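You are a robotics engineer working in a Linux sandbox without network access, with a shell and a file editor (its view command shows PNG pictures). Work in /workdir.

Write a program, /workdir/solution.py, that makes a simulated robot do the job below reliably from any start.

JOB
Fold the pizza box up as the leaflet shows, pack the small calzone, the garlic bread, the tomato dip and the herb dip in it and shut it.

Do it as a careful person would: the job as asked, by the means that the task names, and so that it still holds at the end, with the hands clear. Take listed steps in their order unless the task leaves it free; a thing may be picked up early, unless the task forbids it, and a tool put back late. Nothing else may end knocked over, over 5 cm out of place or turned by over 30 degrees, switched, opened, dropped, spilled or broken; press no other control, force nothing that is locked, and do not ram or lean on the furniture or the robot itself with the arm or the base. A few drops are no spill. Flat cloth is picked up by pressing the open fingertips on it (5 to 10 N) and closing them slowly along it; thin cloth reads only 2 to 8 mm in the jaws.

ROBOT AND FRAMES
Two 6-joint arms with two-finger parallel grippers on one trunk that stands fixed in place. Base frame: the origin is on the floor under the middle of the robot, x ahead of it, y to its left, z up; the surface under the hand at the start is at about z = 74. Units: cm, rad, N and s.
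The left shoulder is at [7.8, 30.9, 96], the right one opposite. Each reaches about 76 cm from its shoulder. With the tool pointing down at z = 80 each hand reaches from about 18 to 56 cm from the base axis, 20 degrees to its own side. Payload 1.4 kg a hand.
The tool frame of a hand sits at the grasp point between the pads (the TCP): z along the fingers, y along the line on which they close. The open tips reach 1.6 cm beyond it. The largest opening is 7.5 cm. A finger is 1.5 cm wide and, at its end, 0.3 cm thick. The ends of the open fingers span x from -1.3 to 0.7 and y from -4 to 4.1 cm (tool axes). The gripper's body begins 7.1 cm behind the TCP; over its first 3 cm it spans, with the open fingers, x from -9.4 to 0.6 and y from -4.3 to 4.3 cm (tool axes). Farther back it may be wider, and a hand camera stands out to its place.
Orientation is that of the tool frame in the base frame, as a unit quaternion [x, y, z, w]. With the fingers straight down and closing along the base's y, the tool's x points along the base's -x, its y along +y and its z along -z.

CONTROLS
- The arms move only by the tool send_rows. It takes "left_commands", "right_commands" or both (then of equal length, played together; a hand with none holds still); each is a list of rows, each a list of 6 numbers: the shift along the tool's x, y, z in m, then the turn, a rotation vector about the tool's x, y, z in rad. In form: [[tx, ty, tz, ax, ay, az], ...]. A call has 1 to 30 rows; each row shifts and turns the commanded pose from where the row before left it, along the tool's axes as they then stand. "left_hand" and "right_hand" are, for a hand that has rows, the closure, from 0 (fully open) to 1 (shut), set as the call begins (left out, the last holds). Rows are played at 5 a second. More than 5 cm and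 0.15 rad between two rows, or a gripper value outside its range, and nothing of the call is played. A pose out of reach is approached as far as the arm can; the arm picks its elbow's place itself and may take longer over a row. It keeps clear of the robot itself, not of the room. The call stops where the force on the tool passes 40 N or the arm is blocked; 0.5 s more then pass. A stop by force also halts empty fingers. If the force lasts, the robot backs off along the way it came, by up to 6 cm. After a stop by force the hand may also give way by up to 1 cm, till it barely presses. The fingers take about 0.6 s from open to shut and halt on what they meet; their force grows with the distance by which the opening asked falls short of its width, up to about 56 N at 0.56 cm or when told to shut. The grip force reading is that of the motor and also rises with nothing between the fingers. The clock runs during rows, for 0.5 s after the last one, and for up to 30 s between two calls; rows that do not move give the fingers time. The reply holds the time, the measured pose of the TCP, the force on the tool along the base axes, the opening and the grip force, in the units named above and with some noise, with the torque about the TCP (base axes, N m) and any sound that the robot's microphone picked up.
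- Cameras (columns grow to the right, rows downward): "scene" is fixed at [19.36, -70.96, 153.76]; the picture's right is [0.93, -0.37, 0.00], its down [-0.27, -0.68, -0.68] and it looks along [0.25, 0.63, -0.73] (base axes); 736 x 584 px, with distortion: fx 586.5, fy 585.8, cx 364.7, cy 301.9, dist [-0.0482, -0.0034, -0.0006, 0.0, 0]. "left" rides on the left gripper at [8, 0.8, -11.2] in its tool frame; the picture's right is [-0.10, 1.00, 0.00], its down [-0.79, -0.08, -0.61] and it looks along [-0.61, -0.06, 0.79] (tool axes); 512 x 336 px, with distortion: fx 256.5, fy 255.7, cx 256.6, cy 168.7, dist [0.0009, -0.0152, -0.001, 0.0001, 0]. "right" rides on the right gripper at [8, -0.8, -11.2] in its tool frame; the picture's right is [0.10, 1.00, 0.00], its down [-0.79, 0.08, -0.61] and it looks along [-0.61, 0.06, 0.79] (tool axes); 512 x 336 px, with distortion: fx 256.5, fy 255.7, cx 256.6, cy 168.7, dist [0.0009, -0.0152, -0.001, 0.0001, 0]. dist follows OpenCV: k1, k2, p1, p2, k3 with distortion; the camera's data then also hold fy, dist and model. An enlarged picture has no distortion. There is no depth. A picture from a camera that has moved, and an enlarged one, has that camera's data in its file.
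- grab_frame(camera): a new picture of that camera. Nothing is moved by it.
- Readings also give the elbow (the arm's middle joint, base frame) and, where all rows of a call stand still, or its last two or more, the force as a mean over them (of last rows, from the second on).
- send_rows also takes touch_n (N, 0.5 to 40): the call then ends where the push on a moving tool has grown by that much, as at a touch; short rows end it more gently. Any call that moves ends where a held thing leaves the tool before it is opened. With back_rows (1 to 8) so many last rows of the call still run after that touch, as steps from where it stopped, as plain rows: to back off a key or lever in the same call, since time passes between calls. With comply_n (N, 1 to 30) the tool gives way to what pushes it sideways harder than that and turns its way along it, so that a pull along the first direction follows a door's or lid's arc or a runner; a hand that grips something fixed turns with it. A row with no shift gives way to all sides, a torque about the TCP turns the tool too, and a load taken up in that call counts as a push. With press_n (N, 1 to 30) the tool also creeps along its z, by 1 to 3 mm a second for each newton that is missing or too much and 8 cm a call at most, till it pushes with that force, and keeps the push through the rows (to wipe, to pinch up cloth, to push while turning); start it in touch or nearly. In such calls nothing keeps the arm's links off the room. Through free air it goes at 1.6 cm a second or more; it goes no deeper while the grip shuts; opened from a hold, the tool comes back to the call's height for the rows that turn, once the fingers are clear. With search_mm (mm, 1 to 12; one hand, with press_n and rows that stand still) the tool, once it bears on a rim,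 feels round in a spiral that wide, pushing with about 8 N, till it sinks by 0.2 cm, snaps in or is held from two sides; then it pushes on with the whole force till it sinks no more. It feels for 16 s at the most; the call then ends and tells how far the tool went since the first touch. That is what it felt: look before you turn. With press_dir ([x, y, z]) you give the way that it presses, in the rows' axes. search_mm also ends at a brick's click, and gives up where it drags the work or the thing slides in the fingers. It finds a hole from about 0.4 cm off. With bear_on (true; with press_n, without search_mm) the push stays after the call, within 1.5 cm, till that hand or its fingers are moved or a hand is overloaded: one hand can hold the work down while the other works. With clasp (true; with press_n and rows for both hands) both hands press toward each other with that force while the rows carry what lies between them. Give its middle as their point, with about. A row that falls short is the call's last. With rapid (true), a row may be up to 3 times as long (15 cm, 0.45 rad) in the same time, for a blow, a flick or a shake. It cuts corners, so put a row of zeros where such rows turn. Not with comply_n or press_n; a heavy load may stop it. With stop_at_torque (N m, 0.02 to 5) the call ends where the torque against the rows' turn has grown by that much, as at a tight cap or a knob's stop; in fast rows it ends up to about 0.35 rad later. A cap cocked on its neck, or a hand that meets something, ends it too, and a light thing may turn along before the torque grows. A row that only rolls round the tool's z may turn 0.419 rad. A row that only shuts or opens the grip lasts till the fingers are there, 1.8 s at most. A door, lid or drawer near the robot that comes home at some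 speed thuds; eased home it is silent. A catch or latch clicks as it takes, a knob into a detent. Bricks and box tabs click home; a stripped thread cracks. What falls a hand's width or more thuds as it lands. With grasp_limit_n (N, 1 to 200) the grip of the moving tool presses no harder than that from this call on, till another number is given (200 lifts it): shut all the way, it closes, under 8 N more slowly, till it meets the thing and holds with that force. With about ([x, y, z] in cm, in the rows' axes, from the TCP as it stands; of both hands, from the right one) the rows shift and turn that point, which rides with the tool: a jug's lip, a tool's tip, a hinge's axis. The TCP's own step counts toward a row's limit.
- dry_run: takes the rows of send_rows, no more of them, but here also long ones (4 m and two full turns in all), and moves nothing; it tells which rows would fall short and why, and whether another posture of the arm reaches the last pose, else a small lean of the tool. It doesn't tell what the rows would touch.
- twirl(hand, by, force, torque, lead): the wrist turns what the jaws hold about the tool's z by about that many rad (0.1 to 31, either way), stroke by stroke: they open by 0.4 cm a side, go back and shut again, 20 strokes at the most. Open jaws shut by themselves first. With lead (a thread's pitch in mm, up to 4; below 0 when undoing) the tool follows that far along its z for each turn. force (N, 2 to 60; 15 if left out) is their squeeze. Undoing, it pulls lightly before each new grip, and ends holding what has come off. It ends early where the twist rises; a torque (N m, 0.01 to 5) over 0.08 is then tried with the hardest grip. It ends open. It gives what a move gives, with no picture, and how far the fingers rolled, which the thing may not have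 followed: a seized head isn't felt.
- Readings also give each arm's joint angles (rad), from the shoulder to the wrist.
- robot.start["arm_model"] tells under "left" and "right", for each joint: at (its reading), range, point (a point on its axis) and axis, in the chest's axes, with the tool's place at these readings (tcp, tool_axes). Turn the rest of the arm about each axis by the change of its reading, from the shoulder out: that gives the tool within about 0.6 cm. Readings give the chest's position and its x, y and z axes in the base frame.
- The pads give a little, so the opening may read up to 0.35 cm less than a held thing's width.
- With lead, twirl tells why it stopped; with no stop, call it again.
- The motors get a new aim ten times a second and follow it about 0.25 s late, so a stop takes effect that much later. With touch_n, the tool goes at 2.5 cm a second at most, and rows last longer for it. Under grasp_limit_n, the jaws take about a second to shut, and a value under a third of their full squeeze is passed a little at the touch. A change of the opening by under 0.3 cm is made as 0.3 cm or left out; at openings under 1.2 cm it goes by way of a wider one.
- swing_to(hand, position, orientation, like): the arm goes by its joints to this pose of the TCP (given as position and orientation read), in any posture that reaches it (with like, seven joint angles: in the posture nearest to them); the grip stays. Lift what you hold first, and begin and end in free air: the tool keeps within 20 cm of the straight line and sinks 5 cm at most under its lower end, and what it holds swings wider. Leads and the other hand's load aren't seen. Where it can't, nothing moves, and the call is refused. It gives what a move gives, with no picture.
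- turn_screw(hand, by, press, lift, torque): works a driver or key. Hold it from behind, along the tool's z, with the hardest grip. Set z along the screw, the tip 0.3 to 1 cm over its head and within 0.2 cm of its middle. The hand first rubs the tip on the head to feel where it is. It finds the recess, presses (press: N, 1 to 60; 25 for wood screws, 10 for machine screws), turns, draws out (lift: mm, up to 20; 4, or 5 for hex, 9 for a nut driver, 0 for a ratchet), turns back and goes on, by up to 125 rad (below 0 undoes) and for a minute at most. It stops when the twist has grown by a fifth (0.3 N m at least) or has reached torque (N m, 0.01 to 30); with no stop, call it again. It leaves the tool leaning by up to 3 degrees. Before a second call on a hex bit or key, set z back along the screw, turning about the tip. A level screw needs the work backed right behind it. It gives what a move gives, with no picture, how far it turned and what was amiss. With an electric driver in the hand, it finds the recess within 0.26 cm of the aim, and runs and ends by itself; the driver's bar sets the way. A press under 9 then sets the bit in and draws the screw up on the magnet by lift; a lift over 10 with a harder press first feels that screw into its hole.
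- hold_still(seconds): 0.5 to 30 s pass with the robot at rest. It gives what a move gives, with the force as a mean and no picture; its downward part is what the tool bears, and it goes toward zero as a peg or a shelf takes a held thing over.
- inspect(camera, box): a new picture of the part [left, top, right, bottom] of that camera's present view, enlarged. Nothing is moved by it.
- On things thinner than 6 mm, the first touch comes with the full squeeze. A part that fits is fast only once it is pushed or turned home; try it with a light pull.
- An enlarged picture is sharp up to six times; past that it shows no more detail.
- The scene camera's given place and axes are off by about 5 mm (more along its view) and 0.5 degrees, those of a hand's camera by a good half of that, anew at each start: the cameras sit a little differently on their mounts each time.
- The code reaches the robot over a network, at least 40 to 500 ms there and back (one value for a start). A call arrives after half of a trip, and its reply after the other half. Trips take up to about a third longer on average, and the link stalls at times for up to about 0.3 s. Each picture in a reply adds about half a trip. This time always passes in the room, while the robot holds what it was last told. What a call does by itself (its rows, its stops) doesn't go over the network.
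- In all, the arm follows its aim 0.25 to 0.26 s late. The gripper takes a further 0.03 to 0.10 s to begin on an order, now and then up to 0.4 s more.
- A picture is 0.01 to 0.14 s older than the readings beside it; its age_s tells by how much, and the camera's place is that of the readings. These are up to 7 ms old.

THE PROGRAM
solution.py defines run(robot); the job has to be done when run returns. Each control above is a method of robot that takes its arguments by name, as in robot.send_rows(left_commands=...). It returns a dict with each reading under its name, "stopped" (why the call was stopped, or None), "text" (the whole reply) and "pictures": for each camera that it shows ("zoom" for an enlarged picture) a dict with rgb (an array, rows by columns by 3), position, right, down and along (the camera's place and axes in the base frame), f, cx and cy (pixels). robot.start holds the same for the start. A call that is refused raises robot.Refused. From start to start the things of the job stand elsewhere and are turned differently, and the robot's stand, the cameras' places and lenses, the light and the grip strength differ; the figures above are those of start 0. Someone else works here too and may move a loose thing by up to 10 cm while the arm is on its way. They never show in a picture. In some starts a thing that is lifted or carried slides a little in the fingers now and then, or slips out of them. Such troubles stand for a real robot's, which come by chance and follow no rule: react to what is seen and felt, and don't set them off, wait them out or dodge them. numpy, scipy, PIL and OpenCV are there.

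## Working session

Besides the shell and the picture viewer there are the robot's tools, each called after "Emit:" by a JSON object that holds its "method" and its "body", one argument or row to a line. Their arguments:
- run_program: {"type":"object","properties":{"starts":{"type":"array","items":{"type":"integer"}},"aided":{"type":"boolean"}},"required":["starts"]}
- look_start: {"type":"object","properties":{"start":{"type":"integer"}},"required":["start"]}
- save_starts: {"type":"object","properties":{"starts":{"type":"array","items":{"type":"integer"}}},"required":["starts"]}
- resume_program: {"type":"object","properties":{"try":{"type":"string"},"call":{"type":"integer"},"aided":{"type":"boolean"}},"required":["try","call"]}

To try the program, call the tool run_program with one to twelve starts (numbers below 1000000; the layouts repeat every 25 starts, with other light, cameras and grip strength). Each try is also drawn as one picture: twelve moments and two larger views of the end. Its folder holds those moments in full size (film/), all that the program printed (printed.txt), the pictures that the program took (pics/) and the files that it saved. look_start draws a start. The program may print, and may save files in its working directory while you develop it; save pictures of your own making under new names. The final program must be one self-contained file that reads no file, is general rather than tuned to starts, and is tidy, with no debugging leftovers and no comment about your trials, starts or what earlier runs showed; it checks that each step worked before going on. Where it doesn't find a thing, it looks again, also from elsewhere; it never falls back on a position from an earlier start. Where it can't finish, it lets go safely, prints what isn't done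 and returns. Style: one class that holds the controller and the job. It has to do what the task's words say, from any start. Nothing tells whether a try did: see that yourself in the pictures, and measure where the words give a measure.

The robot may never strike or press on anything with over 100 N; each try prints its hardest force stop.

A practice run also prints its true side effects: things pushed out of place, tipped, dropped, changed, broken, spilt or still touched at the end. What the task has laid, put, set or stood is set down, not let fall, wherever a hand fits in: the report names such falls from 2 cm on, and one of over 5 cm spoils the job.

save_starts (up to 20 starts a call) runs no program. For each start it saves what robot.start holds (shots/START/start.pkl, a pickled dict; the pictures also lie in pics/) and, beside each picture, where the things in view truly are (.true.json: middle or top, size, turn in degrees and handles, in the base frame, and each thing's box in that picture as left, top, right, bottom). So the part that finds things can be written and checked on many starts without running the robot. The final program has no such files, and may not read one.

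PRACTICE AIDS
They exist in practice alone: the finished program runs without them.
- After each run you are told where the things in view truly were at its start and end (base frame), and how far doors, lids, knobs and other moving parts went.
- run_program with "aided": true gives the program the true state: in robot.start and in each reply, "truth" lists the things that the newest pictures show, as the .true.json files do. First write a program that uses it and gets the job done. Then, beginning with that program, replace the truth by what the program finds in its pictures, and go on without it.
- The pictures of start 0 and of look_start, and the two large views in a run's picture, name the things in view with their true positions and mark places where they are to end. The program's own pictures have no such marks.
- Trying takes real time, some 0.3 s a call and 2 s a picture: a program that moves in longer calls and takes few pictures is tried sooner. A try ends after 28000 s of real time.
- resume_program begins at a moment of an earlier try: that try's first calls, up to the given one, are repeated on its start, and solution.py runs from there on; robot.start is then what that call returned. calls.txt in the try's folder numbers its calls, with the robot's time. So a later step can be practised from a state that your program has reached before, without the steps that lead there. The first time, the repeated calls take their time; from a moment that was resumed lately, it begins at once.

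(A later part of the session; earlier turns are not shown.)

```bash
cd /workdir && ls && ls dev src && wc -l src/*.py dev/*.py && cat src/a_geom.py
```

```text
dev
pics
runs
shots
solution.py
src
start0
tmp
dev:
base.py
base0.py
begin.py
build.py
cal0.py
cal1.py
cal_0.py
cam.py
dev.py
dry.py
e1.py
e2.py
fit0.py
keys.py
last.sh
lay.py
map1.py
map2.py
mont.py
off.py
old_steps.py
poses.json
probe.py
r.sh
t.py
x1.py
x10.py
x2.py
x3.py
x4.py
x5.py
x6.py
x7.py
x8.py
x9.py

src:
a_geom.py
c_motion.py
e_steps.py
   318 src/a_geom.py
   310 src/c_motion.py
   255 src/e_steps.py
   225 dev/base.py
    75 dev/base0.py
     6 dev/begin.py
     8 dev/build.py
    24 dev/cal0.py
    16 dev/cal1.py
     2 dev/cal_0.py
    30 dev/cam.py
    86 dev/dev.py
    12 dev/dry.py
    25 dev/e1.py
    30 dev/e2.py
    75 dev/fit0.py
     7 dev/keys.py
    12 dev/lay.py
    24 dev/map1.py
    19 dev/map2.py
    15 dev/mont.py
     4 dev/off.py
   228 dev/old_steps.py
    16 dev/probe.py
     5 dev/t.py
    24 dev/x1.py
   142 dev/x10.py
    29 dev/x2.py
    36 dev/x3.py
    25 dev/x4.py
    28 dev/x5.py
    54 dev/x6.py
    19 dev/x7.py
    31 dev/x8.py
   163 dev/x9.py
  2378 total
"""Folds the pizza box, packs it and shuts it. Lengths in cm, angles in degrees, joints in rad."""
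import itertools
import re
from types import SimpleNamespace

import cv2
import numpy as np
from scipy.sparse.csgraph import dijkstra
from scipy.spatial.distance import cdist
from scipy.spatial.transform import Rotation

HANDS = ('left', 'right')
OTHER = {'left': 'right', 'right': 'left'}
TABLE = 74.0
EX, EY, UP = np.eye(3)


# ---------------------------------------------------------------- poses (4 x 4 matrices)

def vec(*values):
    return np.array(values, float)


def unit(v):
    return v / np.linalg.norm(v, axis=-1, keepdims=True)


def cos(degrees):
    return np.cos(np.radians(degrees))


def sin(degrees):
    return np.sin(np.radians(degrees))


def shift(*offset):
    pose = np.eye(4)
    pose[:3, 3] = np.ravel(offset)
    return pose


def spin(rotvec, about=(0, 0, 0)):
    """The turn by one or many rotation vectors (rad) about a point."""
    pose = np.tile(np.eye(4), np.shape(rotvec)[:-1] + (1, 1))
    pose[..., :3, :3] = Rotation.from_rotvec(rotvec).as_matrix()
    pose[..., :3, 3] = about - pose[..., :3, :3] @ about
    return pose


def turn(axis, degrees, about=(0, 0, 0)):
    return spin(np.radians(degrees) * axis, about)


def rotvec_of(pose):
    return Rotation.from_matrix(pose[..., :3, :3]).as_rotvec()


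def apply(pose, points):
    return np.asarray(points) @ pose[:3, :3].T + pose[:3, 3]


def on_table(x, y, yaw=0.0):
    return shift(x, y, TABLE) @ turn(UP, yaw)


def yaw_of(pose):
    return np.degrees(np.arctan2(pose[1, 0], pose[0, 0]))


def difference(a, b):
    """Shift and rotation vector, in the base axes, that lead from pose a to pose b."""
    return np.concatenate([b[..., :3, 3] - a[..., :3, 3], rotvec_of(b @ np.linalg.inv(a))], -1)


def nudge(pose, step):
    return shift(step[:3]) @ spin(step[3:], pose[:3, 3]) @ pose


# ---------------------------------------------------------------- the arms

JOINTS = [0, 1, 3, 4, 5, 6]  # the third of the seven readings is no joint
STIFFNESS = vec(80, 80, 80, 10, 10, 10) * 100  # N cm per rad
FRICTION = vec(6.5, 30, 19, 20.5, 17, 13) / 1000  # how far a moving joint trails its aim
DRAG = vec(0, 0, 0, .4, .4, .4)  # by how many rows a joint lags behind the first three
TIP = 1.6  # the fingertips lie this far beyond the TCP
OPEN = 7.5
# The hand as balls in the tool frame: x, z, radius for a finger; x, y, z, radius for the rest.
FINGER_BALLS = vec(
    (0, 1.3, .3), (0, .5, .35), (-1.2, .5, .35), (0, -.5, .4), (-1.2, -.5, .4), (-2.4, -.5, .4),
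    (-.1, -1.8, .65), (-1.8, -1.8, .65), (-3.5, -1.8, .65),
    (-.3, -3.2, .95), (-2.2, -3.2, .95), (-4, -3.2, .95), (-5.7, -3.5, .95),
    (-.5, -5, 1.4), (-2.5, -5, 1.4), (-4.5, -5, 1.4), (-6.7, -4.7, 1.4), (-8.8, -4.8, 1.4))
PALM_BALLS = vec(
    *[(x, y, -7.5, 1.7) for x in (-8, -5.6, -3.2, -.8) for y in (-3, 0, 3)],
    *[(-4.4, 0, z, 3.1) for z in (-10.5, -13.5, -16.5)], (-8.3, 0, -10.5, 2),
    (1, 0, -11.7, 1), (3.3, 0, -11.7, 1), (5.6, 0, -11.7, 1), (8.6, 0, -11.7, 2.4))


def arm_from(model, chest):
    """The geometry of an arm from its entry in arm_model."""
    arm = SimpleNamespace(at=np.array(model['at'])[JOINTS], tool=shift(model['tcp'] + chest))
    arm.low, arm.high = np.array(model['range'])[JOINTS].T
    point = arm.point = np.array(model['point'])[JOINTS] + chest
    axis = arm.axis = unit(np.array(model['axis'])[JOINTS])
    arm.tool[:3, :3] = Rotation.from_matrix(np.transpose(model['tool_axes'])).as_matrix()
    wrist = point[4] + axis[4] * ((point[5] - point[4]) @ axis[4])
    arm.wrist = apply(np.linalg.inv(arm.tool), wrist)
    arm.flaws = np.tile(np.eye(4), (6, 1, 1))
    arm.sag = np.zeros(4)
    fore = apply(spin(axis[2] * .24), unit(point[3] - point[2]))
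    out = unit(point[4] - wrist)
    rods = [(1, point[1], point[2], 4.3, 7),
            (1, point[2] - 1.5 * axis[2], point[2] + 1.5 * axis[2], 5, 2),
            (2, point[3] - 21 * fore, point[3] - 18 * fore, 5, 2),
            (2, point[3] - 15 * fore, point[3], 3.8, 6),
            (2, point[3] - 1.5 * axis[2], point[3] + 1.5 * axis[2], 3.9, 2),
            (3, wrist + 4.5 * out, wrist + 7.5 * out, 3.8, 2),
            (3, (point[3] + point[4]) / 2, point[4], 3.8, 1)]
    arm.ball_link = [link for link, _, _, _, count in rods for _ in range(count)]
    arm.balls = vec(*[(*p, r) for _, a, b, r, count in rods for p in np.linspace(a, b, count)])
    return arm


def links(arm, q, flawed=False):
    """For each row of joint angles, how the six links have moved from the model's posture."""
    q = np.atleast_2d(q)
    pose, poses = np.eye(4), []
    for i in range(6):
        if flawed:
            pose = pose @ arm.flaws[i]
        pose = pose @ spin(np.outer(q[:, i] - arm.at[i], arm.axis[i]), arm.point[i])
        poses.append(pose)
    return np.stack(poses, 1)


def joint_lines(arm, q):
    """Points and axes of the joints, and the pose of the tool."""
    moved = links(arm, q)
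    points = np.einsum('nkij,kj->nki', moved[..., :3, :3], arm.point) + moved[..., :3, 3]
    return points, np.einsum('nkij,kj->nki', moved[..., :3, :3], arm.axis), moved[:, 5] @ arm.tool


def jacobian(arm, q, at=(0, 0, 0)):
    points, axes, tool = joint_lines(arm, q)
    place = tool[:, :3, :3] @ at + tool[:, :3, 3]
    return np.concatenate([np.cross(axes, place[:, None] - points), axes], -1).swapaxes(1, 2)


def weight_torques(arm, q):
    """The torque of the arm's own weight on joints 2 to 5 (N m)."""
    points, axes, tool = joint_lines(arm, q)
    hand = (2 * points[:, 5:] + tool[:, None, :3, 3]) / 3
    middles = np.concatenate([(points[:, 1:5] + points[:, 2:6]) / 2, hand], 1)
    masses = np.triu(np.ones((4, 5))) * vec(1.3, 1, .45, .4, .7)
    levers = masses @ middles - masses.sum(1)[:, None] * points[:, 1:5]
    return .098 * np.sum(np.cross(levers, -UP) * axes[:, 1:5], -1)


def read_pose(arm, q):
    """The tool's pose as the robot reckons it."""
    return links(arm, q)[:, 5] @ arm.tool


def true_pose(arm, q):
    """The tool's pose with the flaws that the cameras have shown."""
    q = np.array(q, ndmin=2)
    q[:, 1:5] += weight_torques(arm, q) * arm.sag
    return links(arm, q, flawed=True)[:, 5] @ arm.tool


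def solve(arm, poses):
    """Joint angles of the flawless arm for tool poses, and the reach that is left over."""
    poses = np.concatenate([[arm.tool], np.reshape(poses, (-1, 4, 4))])
    x, y, z = poses[:, :3, 0], poses[:, :3, 1], poses[:, :3, 2]
    wrist = poses[:, :3, :3] @ arm.wrist + poses[:, :3, 3] - arm.point[0]
    outward = unit(wrist * (1, 1, 0))
    across = np.cross(UP, outward)
    fifth = unit(np.cross(z, across))

    def flat(v, ahead=outward):
        return np.sum(v * ahead, -1) + 1j * v[..., 2]

    shoulder, elbow, fourth = flat(arm.point[1:4] - arm.point[0], outward[0])
    pitch = flat(fifth) / flat(fifth)[0]
    span = flat(wrist) + (fourth - flat(wrist)[0]) * pitch - shoulder
    upper, fore, length = abs(elbow - shoulder), abs(fourth - elbow), abs(span)
    rise = np.angle(span) + np.arccos(
        np.clip((upper ** 2 + length ** 2 - fore ** 2) / (2 * upper * length), -1, 1))
    slope = np.angle(span - upper * np.exp(1j * rise))
    q = np.stack([
        np.arctan2(outward[:, 1], outward[:, 0]) * arm.axis[0, 2],
        -rise, rise - slope, slope - np.angle(pitch),
        np.arcsin(np.sum(z * across, 1)) * np.sign(arm.axis[4] @ fifth[0]),
        np.arctan2(np.sum(fifth * y, 1), -np.sum(fifth * x, 1)) * np.sign(arm.axis[5] @ z[0])], 1)
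    return q[1:] - q[0] + arm.at, (upper + fore - length)[1:]


def solve_true(arm, poses):
    """Joint readings at which the real arm has its tool at these poses."""
    poses = np.reshape(poses, (-1, 4, 4))
    q = solve(arm, poses)[0]
    weight = vec(1, 1, 1, 15, 15, 15)[:, None]
    for _ in range(6):
        miss = difference(true_pose(arm, q), poses)[..., None] * weight
        slope = (jacobian(arm, q) * weight).swapaxes(1, 2)
        step = np.linalg.solve(slope @ slope.swapaxes(1, 2) + .5 * np.eye(6), slope @ miss)
        q = np.clip(q + step[..., 0].clip(-.2, .2), arm.low + .01, arm.high - .01)
    if abs(miss).max() > 1:
        raise RuntimeError('a pose is out of reach')
    return q


def balls(arm, q, width):
    """The arm as balls: their middles for each posture, their radii and the room each likes."""
    x, z, radius = FINGER_BALLS.T
    fingers = [np.c_[x, side * (width / 2 + .8 * radius), z, radius] for side in (1, -1)]
    hand = np.vstack([PALM_BALLS] + fingers)
    middles = np.vstack([arm.balls[:, :3], apply(arm.tool, hand[:, :3])])
    moved = links(arm, q)[:, arm.ball_link + [5] * len(hand)]
    room = np.r_[np.full(len(arm.balls), 3.0), np.clip(.25 * (TIP - hand[:, 2]), .5, 3)]
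    return SimpleNamespace(
        middle=np.einsum('nkij,kj->nki', moved[..., :3, :3], middles) + moved[..., :3, 3],
        radius=np.r_[arm.balls[:, 3], hand[:, 3]], room=room,
        at_tip=np.r_[np.zeros(len(arm.balls), bool), hand[:, 2] > 0])


def block(pose, low, high):
    """An obstacle: a cuboid between two corners, given in the frame of a pose."""
    return np.linalg.inv(pose @ shift(np.add(low, high) / 2)), np.subtract(high, low) / 2


def block_distance(solid, points):
    beyond = np.abs(apply(solid[0], points)) - solid[1]
    return np.sqrt(np.square(np.maximum(beyond, 0)).sum(-1))


def finger_pose(point, tilt=0.0, lean=0.0, roll=0.0, width=0.0):
    """A tool pointing down with the tip of its -y finger at a point, closing along y.

    tilt swings the fingertips toward +y, lean toward -x, and roll turns the hand round them.
    """
    axes = np.eye(4)
    axes[:3, :3] = Rotation.from_euler('XYZ', (tilt, lean + 180, -roll), degrees=True).as_matrix()
    return shift(point + width / 2 * vec(0, cos(tilt), sin(tilt)) - TIP * axes[:3, 2]) @ axes


# ---------------------------------------------------------------- the box

CARD = .27


def box_panels():
    """The flat blank: origin in the middle of the base, y toward the lid, z up."""
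    panels = {}

    def add(name, parent, pivot, outward, corners):
        corners = np.c_[corners, np.full(len(corners), CARD / 2)]
        pivot, outward = vec(*pivot, CARD / 2), vec(*outward, 0)
        hinge = shift(pivot)
        hinge[:3, :2] = np.transpose([np.cross(UP, outward), -outward])
        panels[name] = SimpleNamespace(parent=parent, hinge=hinge, corners=corners,
                                       length=((corners - pivot) @ outward).max())

    def both(*half):
        return list(half) + [(-x, y) for x, y in reversed(half)]

    add('base', None, (0, 0), (0, -1), both((9.65, -10.18), (9.65, 10.17)))
    add('front', 'base', (0, -10.18), (0, -1), both((9.8, -15.05), (9.8, -10.18)))
    add('top', 'front', (0, -15.05), (0, -1), both((9.36, -15.75), (9.4, -15.05)))
    add('inner', 'top', (0, -15.75), (0, -1), both(
        (3.55, -20.4), (3.75, -20.7), (6.85, -20.7), (7.08, -20.4), (9.05, -20.4), (9.36, -15.75)))
    add('back', 'base', (0, 10.17), (0, 1), both((9.68, 10.17), (9.68, 15.04)))
    add('lid', 'back', (0, 15.04), (0, 1), both((9.27, 15.04), (9.27, 34.36)))
    add('flap', 'lid', (0, 34.36), (0, 1), both((8.72, 34.36), (7.55, 38.57)))
    for name, s in (('left', -1), ('right', 1)):
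        side, flip = name + ' side', vec(s, 1)
        add(side, 'base', (9.65 * s, 0), (s, 0),
            flip * [(9.65, -9.82), (14.52, -9.82), (14.52, 9.82), (9.65, 9.82)])
        add(name + ' front ear', side, (12.17 * s, -9.82), (0, -1), flip * [
            (9.98, -15.77), (13.25, -15.77), (14.35, -13.75), (14.35, -9.82), (9.98, -9.82)])
        add(name + ' back ear', side, (12.17 * s, 9.82), (0, 1), flip * [
            (9.98, 9.82), (14.35, 9.82), (14.35, 13.5), (13.28, 15.53), (9.98, 15.53)])
        add(name + ' wing', 'lid', (9.2 * s, 26.3), (s, 0), flip * [
            (9.2, 15.75), (10.1, 16.05), (10.95, 16.7), (11.7, 17.6), (12.4, 18.7), (13.3, 20.35),
            (13.3, 32.25), (9.2, 33.75)])
    return panels


PANELS = box_panels()


def panel_poses(box, folds):
    """For each panel, the pose that takes the flat blank's coordinates to where it stands."""
    poses = {None: box}
    for name, panel in PANELS.items():
        crease = turn(panel.hinge[:3, 0], -folds.get(name, 0), panel.hinge[:3, 3])
        poses[name] = poses[panel.parent] @ crease
    return poses


def polar(along, angle, radius):
    """A point of a panel folded by an angle, in the frame of its hinge (y points inward)."""
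    return vec(along, -radius * cos(angle), radius * sin(angle))


FRONT = ('front', 'top', 'inner')
LIFT = (0, 14, 27, 40, 62)
GAP = 5.0
NIP = 3.5
EAR_ARC = (40, 65, 90, 115, 136, 90)
# Rolling the inner wall in: y and z of the inner fingertip, tilt, opening, and force in y and z.
ROLL = ((-10, 10, 25, 5.5, 0, 0), (-9.3, 4.3, 25, 5.5, 0, 0), (-5.9, 5.7, 25, 5.5, 0, 0),
        (-3, 7.8, 22, 5.5, 1.5, .5), (0, 8.5, 20, 5.5, 2, 0), (2, 8.3, 20, 5.5, 2.5, -.5),
        (3.3, 7.1, 20, 5.5, 2, -2), (3.7, 5.2, 20, 5.5, 1.5, -3),
        (3.7, 4.2, 14, 4.2, 2, -3), (3.2, 3.1, 7, 3.4, 2, -3), (2.3, 2.2, 0, 2.4, 2, -2),
        (1.2, 1.8, 0, 1.3, 2, 0))
```

```bash
cd /workdir && cat src/c_motion.py
```

```text
# ---------------------------------------------------------------- the controller and the job

ROBOT_BODY = [block(np.eye(4), (-10, -46, 83), (18.2, 46, 89.5)),
              block(np.eye(4), (-8, -8, 0), (8, 8, 84)),
              block(np.eye(4), (-8, -4, 88), (3, 4, 160))]
TABLE_TOP = block(np.eye(4), (-200, -200, 0), (200, 200, TABLE))
TOO_TIGHT = .75  # 0 is ample room or play, 1 is a touch or a joint at its end


def option(poses, width=0.0, cost=0.0, **notes):
    """One way for a hand to do a step."""
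    return SimpleNamespace(poses=np.array(poses), width=width, cost=cost, **notes)


def tightness_cost(tightness):
    return 6 * np.maximum(tightness, 0) ** 2 + 30 * (tightness > TOO_TIGHT)


def crowding(a, b):
    """How tight it gets between two arms, over all their postures."""
    gaps = cdist(a.middle.reshape(-1, 3), b.middle.reshape(-1, 3))
    gaps = gaps.reshape(len(a.middle), -1, len(b.middle), len(b.radius)).min((0, 2))
    return 1 - (gaps - a.radius[:, None] - b.radius).min() / 4


class Job:
    def __init__(self, robot):
        self.robot = robot
        self.reading = robot.start
        self.arms = {}
        chest = np.array(robot.start['chest position'])
        for hand in HANDS:
            arm = self.arms[hand] = arm_from(robot.start['arm_model'][hand], chest)
            arm.goal = self.joints(hand)
            arm.command = read_pose(arm, arm.goal)[0]
            arm.lead, arm.trim, arm.force, arm.width = np.zeros(6), np.zeros(6), np.zeros(3), OPEN
        self.box = None
        self.folds = {}
        self.things = {}
        self.table_edge = None
        self.front_hand, self.rear_hand = None, None
        self.random = np.random.default_rng(0)

    # ------------------------------------------------------------ moving

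    def joints(self, hand):
        return np.array(self.reading[hand + '_joint angles'])[JOINTS]

    def pose(self, hand):
        return true_pose(self.arms[hand], self.joints(hand))[0]

    def goal(self, hand):
        return true_pose(self.arms[hand], self.arms[hand].goal)[0]

    def call(self, control, **arguments):
        reply = getattr(self.robot, control)(**arguments)
        if 'left_position' in reply:
            self.reading = reply
        return reply

    def send(self, aims, **settings):
        """Sends the arms through these joint aims, with the fingers at their set widths."""
        count = np.arange(max(map(len, aims.values())))
        aims = {hand: rows.take(count, 0, mode='clip') for hand, rows in aims.items()}
        poses = {hand: np.concatenate([[arm.command], read_pose(
            arm, np.clip(aims[hand], arm.low + .003, arm.high - .003))])
            for hand, arm in self.arms.items() if hand in aims}
        steps = {hand: np.linalg.inv(p[:-1]) @ p[1:] for hand, p in poses.items()}
        parts = np.max([np.maximum(np.linalg.norm(s[:, :3, 3], axis=1) / 4.9,
                                   np.linalg.norm(rotvec_of(s), axis=1) / .148)
                        for s in steps.values()], 0).astype(int) + 1
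        rows = {hand: [np.r_[apply(spin(-w * k / n), step[:3, 3]) / 100, w] / n
                       for step, w, n in zip(s, rotvec_of(s), parts) for k in range(n)]
                for hand, s in steps.items()}
        for first in range(0, parts.sum(), 30):
            batch = {hand + '_commands': np.array(r[first:first + 30]).tolist()
                     for hand, r in rows.items()}
            if 'fall short' in self.call('dry_run', **batch)['text']:
                self.break_off(aims, 'a move is out of reach')
            grips = {hand + '_hand': 1 - self.arms[hand].width / OPEN for hand in aims}
            reply = self.call('send_rows', **batch, **grips, **settings)
            for hand, arm in self.arms.items():
                for row in rows.get(hand, [])[first:first + 30]:
                    arm.command = arm.command @ shift(100 * row[:3]) @ spin(row[3:])
                if reply['stopped'] or hand + ' hand out of reach' in reply['text']:
                    arm.command = read_pose(arm, self.joints(hand))[0]
            slip = re.search(r'row (\d+).*left the tool', reply['stopped'] or '')
            if slip:
                played = np.searchsorted(parts.cumsum(), first + int(slip[1]))
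                return self.send({hand: aims[hand][played:] if hand in aims else self.staying(hand)
                                  for hand in HANDS}, **settings)
            if reply['stopped']:
                self.break_off(HANDS, 'a move was stopped')

    def break_off(self, hands, why):
        """After a move that was not played out, goes on from where the arms are."""
        for hand in hands:
            arm = self.arms[hand]
            arm.goal, arm.lead, arm.force = self.joints(hand), np.zeros(6), np.zeros(3)
        raise RuntimeError(why)

    def aims(self, hand, goals, forces):
        """Joint aims that lead the goals by the joints' friction and by the force to be given."""
        arm = self.arms[hand]
        if abs(goals[-1] - arm.goal).max() > .01:
            goals, forces = [*goals, goals[-1], goals[-1]], [*forces, forces[-1], forces[-1]]
        aims = []
        for goal in goals:
            step, arm.goal = goal - arm.goal, goal
            arm.lead = np.clip(arm.lead + step * FRICTION / .002, -FRICTION, FRICTION)
            arm.trim = arm.trim * np.exp(-abs(step) / .05) * (arm.trim * arm.lead > 0)
            aims.append(goal + arm.lead + arm.trim + DRAG * step)
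        arm.force = forces[-1]
        levers = jacobian(arm, goals, TIP * UP)[:, :3]
        return aims + np.einsum('nij,ni->nj', levers, forces) / STIFFNESS

    def staying(self, hand, rows=1):
        arm = self.arms[hand]
        return self.aims(hand, [arm.goal] * rows, [arm.force] * rows)

    def follow(self, hand, poses, force=None, width=None, pace=1.5, **settings):
        """Moves on straight lines through poses, pushing with one force or with one at each."""
        arm = self.arms[hand]
        poses = np.concatenate([[self.goal(hand)], np.reshape(poses, (-1, 4, 4))])
        forces = np.tile(arm.force, (len(poses), 1))
        if force is not None:
            forces[1:] = force
        if width is not None:
            arm.width = width
        way, pushes = [], []
        for k, step in enumerate(difference(poses[:-1], poses[1:])):
            change = forces[k + 1] - forces[k]
            size = max(np.linalg.norm(step * (1, 1, 1, 14, 14, 14)) / pace, abs(change).max() / 6)
            for share in np.linspace(0, 1, int(size) + 2)[1:]:
                way.append(nudge(poses[k], step * share))
                pushes.append(forces[k] + change * share)
        self.send({hand: self.aims(hand, solve_true(arm, way), pushes)}, **settings)

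    def together(self, ways):
        """Moves both hands in step, each through its own row of poses."""
        self.send({hand: self.aims(hand, solve_true(self.arms[hand], poses), np.zeros((len(poses), 3)))
                   for hand, poses in ways.items()})

    def push(self, hand, force):
        self.follow(hand, self.goal(hand), force)

    def grip(self, hand, width, rows=2, **settings):
        """Sets the opening and returns what it comes to."""
        self.arms[hand].width = width
        self.send({hand: self.staying(hand, rows)}, **settings)
        return self.reading[hand + '_grip_width']

    def release(self, hand, width=OPEN):
        """Lets the arm go slack where it is, so that it does not jump, and opens the hand."""
        arm = self.arms[hand]
        arm.goal, arm.lead, arm.force = self.joints(hand), np.zeros(6), np.zeros(3)
        self.grip(hand, arm.width, rows=1)
        self.grip(hand, width)

    def settle(self, hand, within=.15):
        """Works the joints that friction holds off their goals closer to them."""
        arm = self.arms[hand]
        levers = jacobian(arm, arm.goal)[0, :3]
        for _ in range(4):
            miss = arm.goal - self.joints(hand)
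            if np.linalg.norm(levers @ miss) < within:
                break
            matters = abs(miss) * np.linalg.norm(levers, axis=0).clip(10) > within / 2
            led = np.sign(miss) * arm.lead > .8 * FRICTION
            arm.trim = arm.trim + matters * led * .9 * miss.clip(-.025, .025)
            arm.lead = np.where(matters & ~led, .85 * np.sign(miss) * FRICTION, arm.lead)
            self.grip(hand, arm.width, rows=1)

    # ------------------------------------------------------------ planning

    def solids(self, without=(), box=None, **folds):
        """All that the arms have to keep clear of."""
        named = dict(self.things)
        if self.box is not None:
            poses = panel_poses(self.box if box is None else box, {**self.folds, **folds})
            for name, panel in PANELS.items():
                named[name] = block(poses[name], panel.corners.min(0) - CARD / 2 * UP,
                                    panel.corners.max(0) + CARD / 2 * UP)
        return [TABLE_TOP] + [solid for name, solid in named.items() if name not in without]

    def tightness(self, hand, q, width, solids, tips=False):
        """For each posture, how tight it is at the joints' ends and among the solids."""
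        arm = self.arms[hand]
        body = balls(arm, q, width)
        gap = np.min([block_distance(solid, body.middle) for solid in solids], 0)
        for solid in ROBOT_BODY:
            gap[:, 5:] = np.minimum(gap[:, 5:], block_distance(solid, body.middle[:, 5:]))
        tight = (1 - (gap - body.radius) / body.room)[:, ~body.at_tip | tips].max(1)
        return np.maximum(tight, 1 - np.minimum(q - arm.low, arm.high - q).min(1) / .4), body

    def rate(self, hand, options, solids, frame=np.eye(4)):
        """The options, given in a frame, that the hand can carry out: the cheapest first."""
        arm = self.arms[hand]
        poses = frame @ np.array([way.poses for way in options])
        q, spare = solve(arm, poses)
        q, spare = q.reshape(len(options), -1, 6), spare.reshape(len(options), -1).min(1)
        fits = np.flatnonzero((spare > 1) & ((q > arm.low + .1) & (q < arm.high - .1)).all((1, 2)))
        if not len(fits):
            return []
        tight, body = self.tightness(hand, q[fits].reshape(-1, 6), options[0].width, solids)
        tight = np.maximum(tight.reshape(len(fits), -1).max(1), 1 - spare[fits] / 4)
        rated = []
        for k, t, middle in zip(fits, tight, np.split(body.middle, len(fits))):
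            if t <= TOO_TIGHT:
                way = SimpleNamespace(**vars(options[k]), hand=hand, q=q[k])
                way.poses, way.cost = poses[k], way.cost + tightness_cost(t)
                way.body = SimpleNamespace(middle=middle, radius=body.radius)
                rated.append(way)
        return sorted(rated, key=lambda way: way.cost)

    @staticmethod
    def best_beside(ways, body):
        """The best of the rated ways, and its cost, with the other arm where body says."""
        cost, best = np.inf, None
        for way in ways:
            if way.cost >= cost:
                break
            total = way.cost + tightness_cost(crowding(way.body, body))
            if total < cost:
                cost, best = total, way
        return cost, best

    def best_pair(self, holds, works):
        """The cost and the two ways that go best together."""
        best = np.inf, None, None
        for work in works[::len(works) // 3 + 1] if holds else []:
            for _ in range(2):
                hold = self.best_beside(holds, work.body)[1]
                cost, work = self.best_beside(works, hold.body)
            if cost + hold.cost < best[0]:
                best = cost + hold.cost, hold, work
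            if best[0] < holds[0].cost + works[0].cost + .5:
                break
        return best

    @staticmethod
    def best_chain(stages):
        """One rated pose from each stage, so that the joints move little: the cost and the poses."""
        if not all(stages):
            return np.inf, None
        costs, chains, last = np.zeros(1), [[]], None
        for ways in stages:
            q = np.array([way.q[0] for way in ways])
            moves = np.zeros((1, len(q))) if last is None else cdist(last, q, 'sqeuclidean')
            total = costs[:, None] + 2 * moves + 4 * moves ** 2 + [way.cost for way in ways]
            chains = [chains[k] + [way.poses[0]] for k, way in zip(total.argmin(0), ways)]
            costs, last = total.min(0), q
        return costs.min() / len(stages), np.array(chains[costs.argmin()])

    def body(self, hand):
        arm = self.arms[hand]
        return balls(arm, solve(arm, self.pose(hand))[0], arm.width)

    def travel(self, hand, pose, width=None, without=()):
        """Takes the hand to a pose on a way that keeps clear of everything."""
        arm = self.arms[hand]
        widest = max(arm.width, width or 0)
        solids, other = self.solids(without), self.body(OTHER[hand])

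        def tightness(q):
            tight, body = self.tightness(hand, q, widest, solids, tips=True)
            gaps = np.linalg.norm(body.middle[:, :, None] - other.middle[0], axis=-1)
            return np.maximum(tight, 1 - (gaps - body.radius[:, None] - other.radius).min((1, 2)) / 4)

        def line(a, b, step):
            return np.linspace(a, b, int(abs(b - a).max() / step) + 2)[1:]

        ends = np.array([self.goal(hand), pose])
        lifted = [shift(0, 0, z) @ ends for z in (0, 4, 9, 15)]
        nodes = solve(arm, np.concatenate(lifted + [[self.rest_pose(hand)]]))[0]
        nodes[2:] = nodes[2:].clip(arm.low + .25, arm.high - .25)
        at_ends = tightness(nodes[:2])
        for spread, allowed in ((.2, .4), (.35, .55), (.5, TOO_TIGHT)):
            seeds = nodes[self.random.integers(0, 9, (2, 60))]
            share = self.random.random((60, 1))
            extra = seeds[0] * share + seeds[1] * (1 - share) + self.random.normal(0, spread, (60, 6))
            nodes = np.vstack([nodes, extra[tightness(extra) < allowed]])
            weighted = nodes * (2, 2, 1.5, 1, 1, .5)
            lengths = cdist(weighted, weighted) + .05
            for _ in range(150):
                distance, before = dijkstra(lengths, indices=1, return_predecessors=True)
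                if np.isinf(distance[0]):
                    break
                k, goals = 0, []
                while k != 1:
                    q = line(nodes[k], nodes[before[k]], .015)
                    near_end = (at_ends + .05 - cdist(q, nodes[:2])).max(1)
                    if np.any(tightness(q) > np.maximum(allowed, near_end)):
                        lengths[k, before[k]] = lengths[before[k], k] = np.inf
                        break
                    goals.extend(line(nodes[k], nodes[before[k]], .11))
                    k = before[k]
                else:
                    arm.width = arm.width if width is None else width
                    goals = solve_true(arm, read_pose(arm, goals))
                    return self.send({hand: self.aims(hand, goals, np.zeros((len(goals), 3)))})
        raise RuntimeError('the %s hand finds no way' % hand)

    def rest_pose(self, hand):
        return finger_pose(vec(30, 1.2 * self.arms[hand].point[0, 1], TABLE + 19), lean=-10)

    def rest(self, hand):
        if np.linalg.norm(difference(self.goal(hand), self.rest_pose(hand))) > 1:
            self.travel(hand, self.rest_pose(hand))
```

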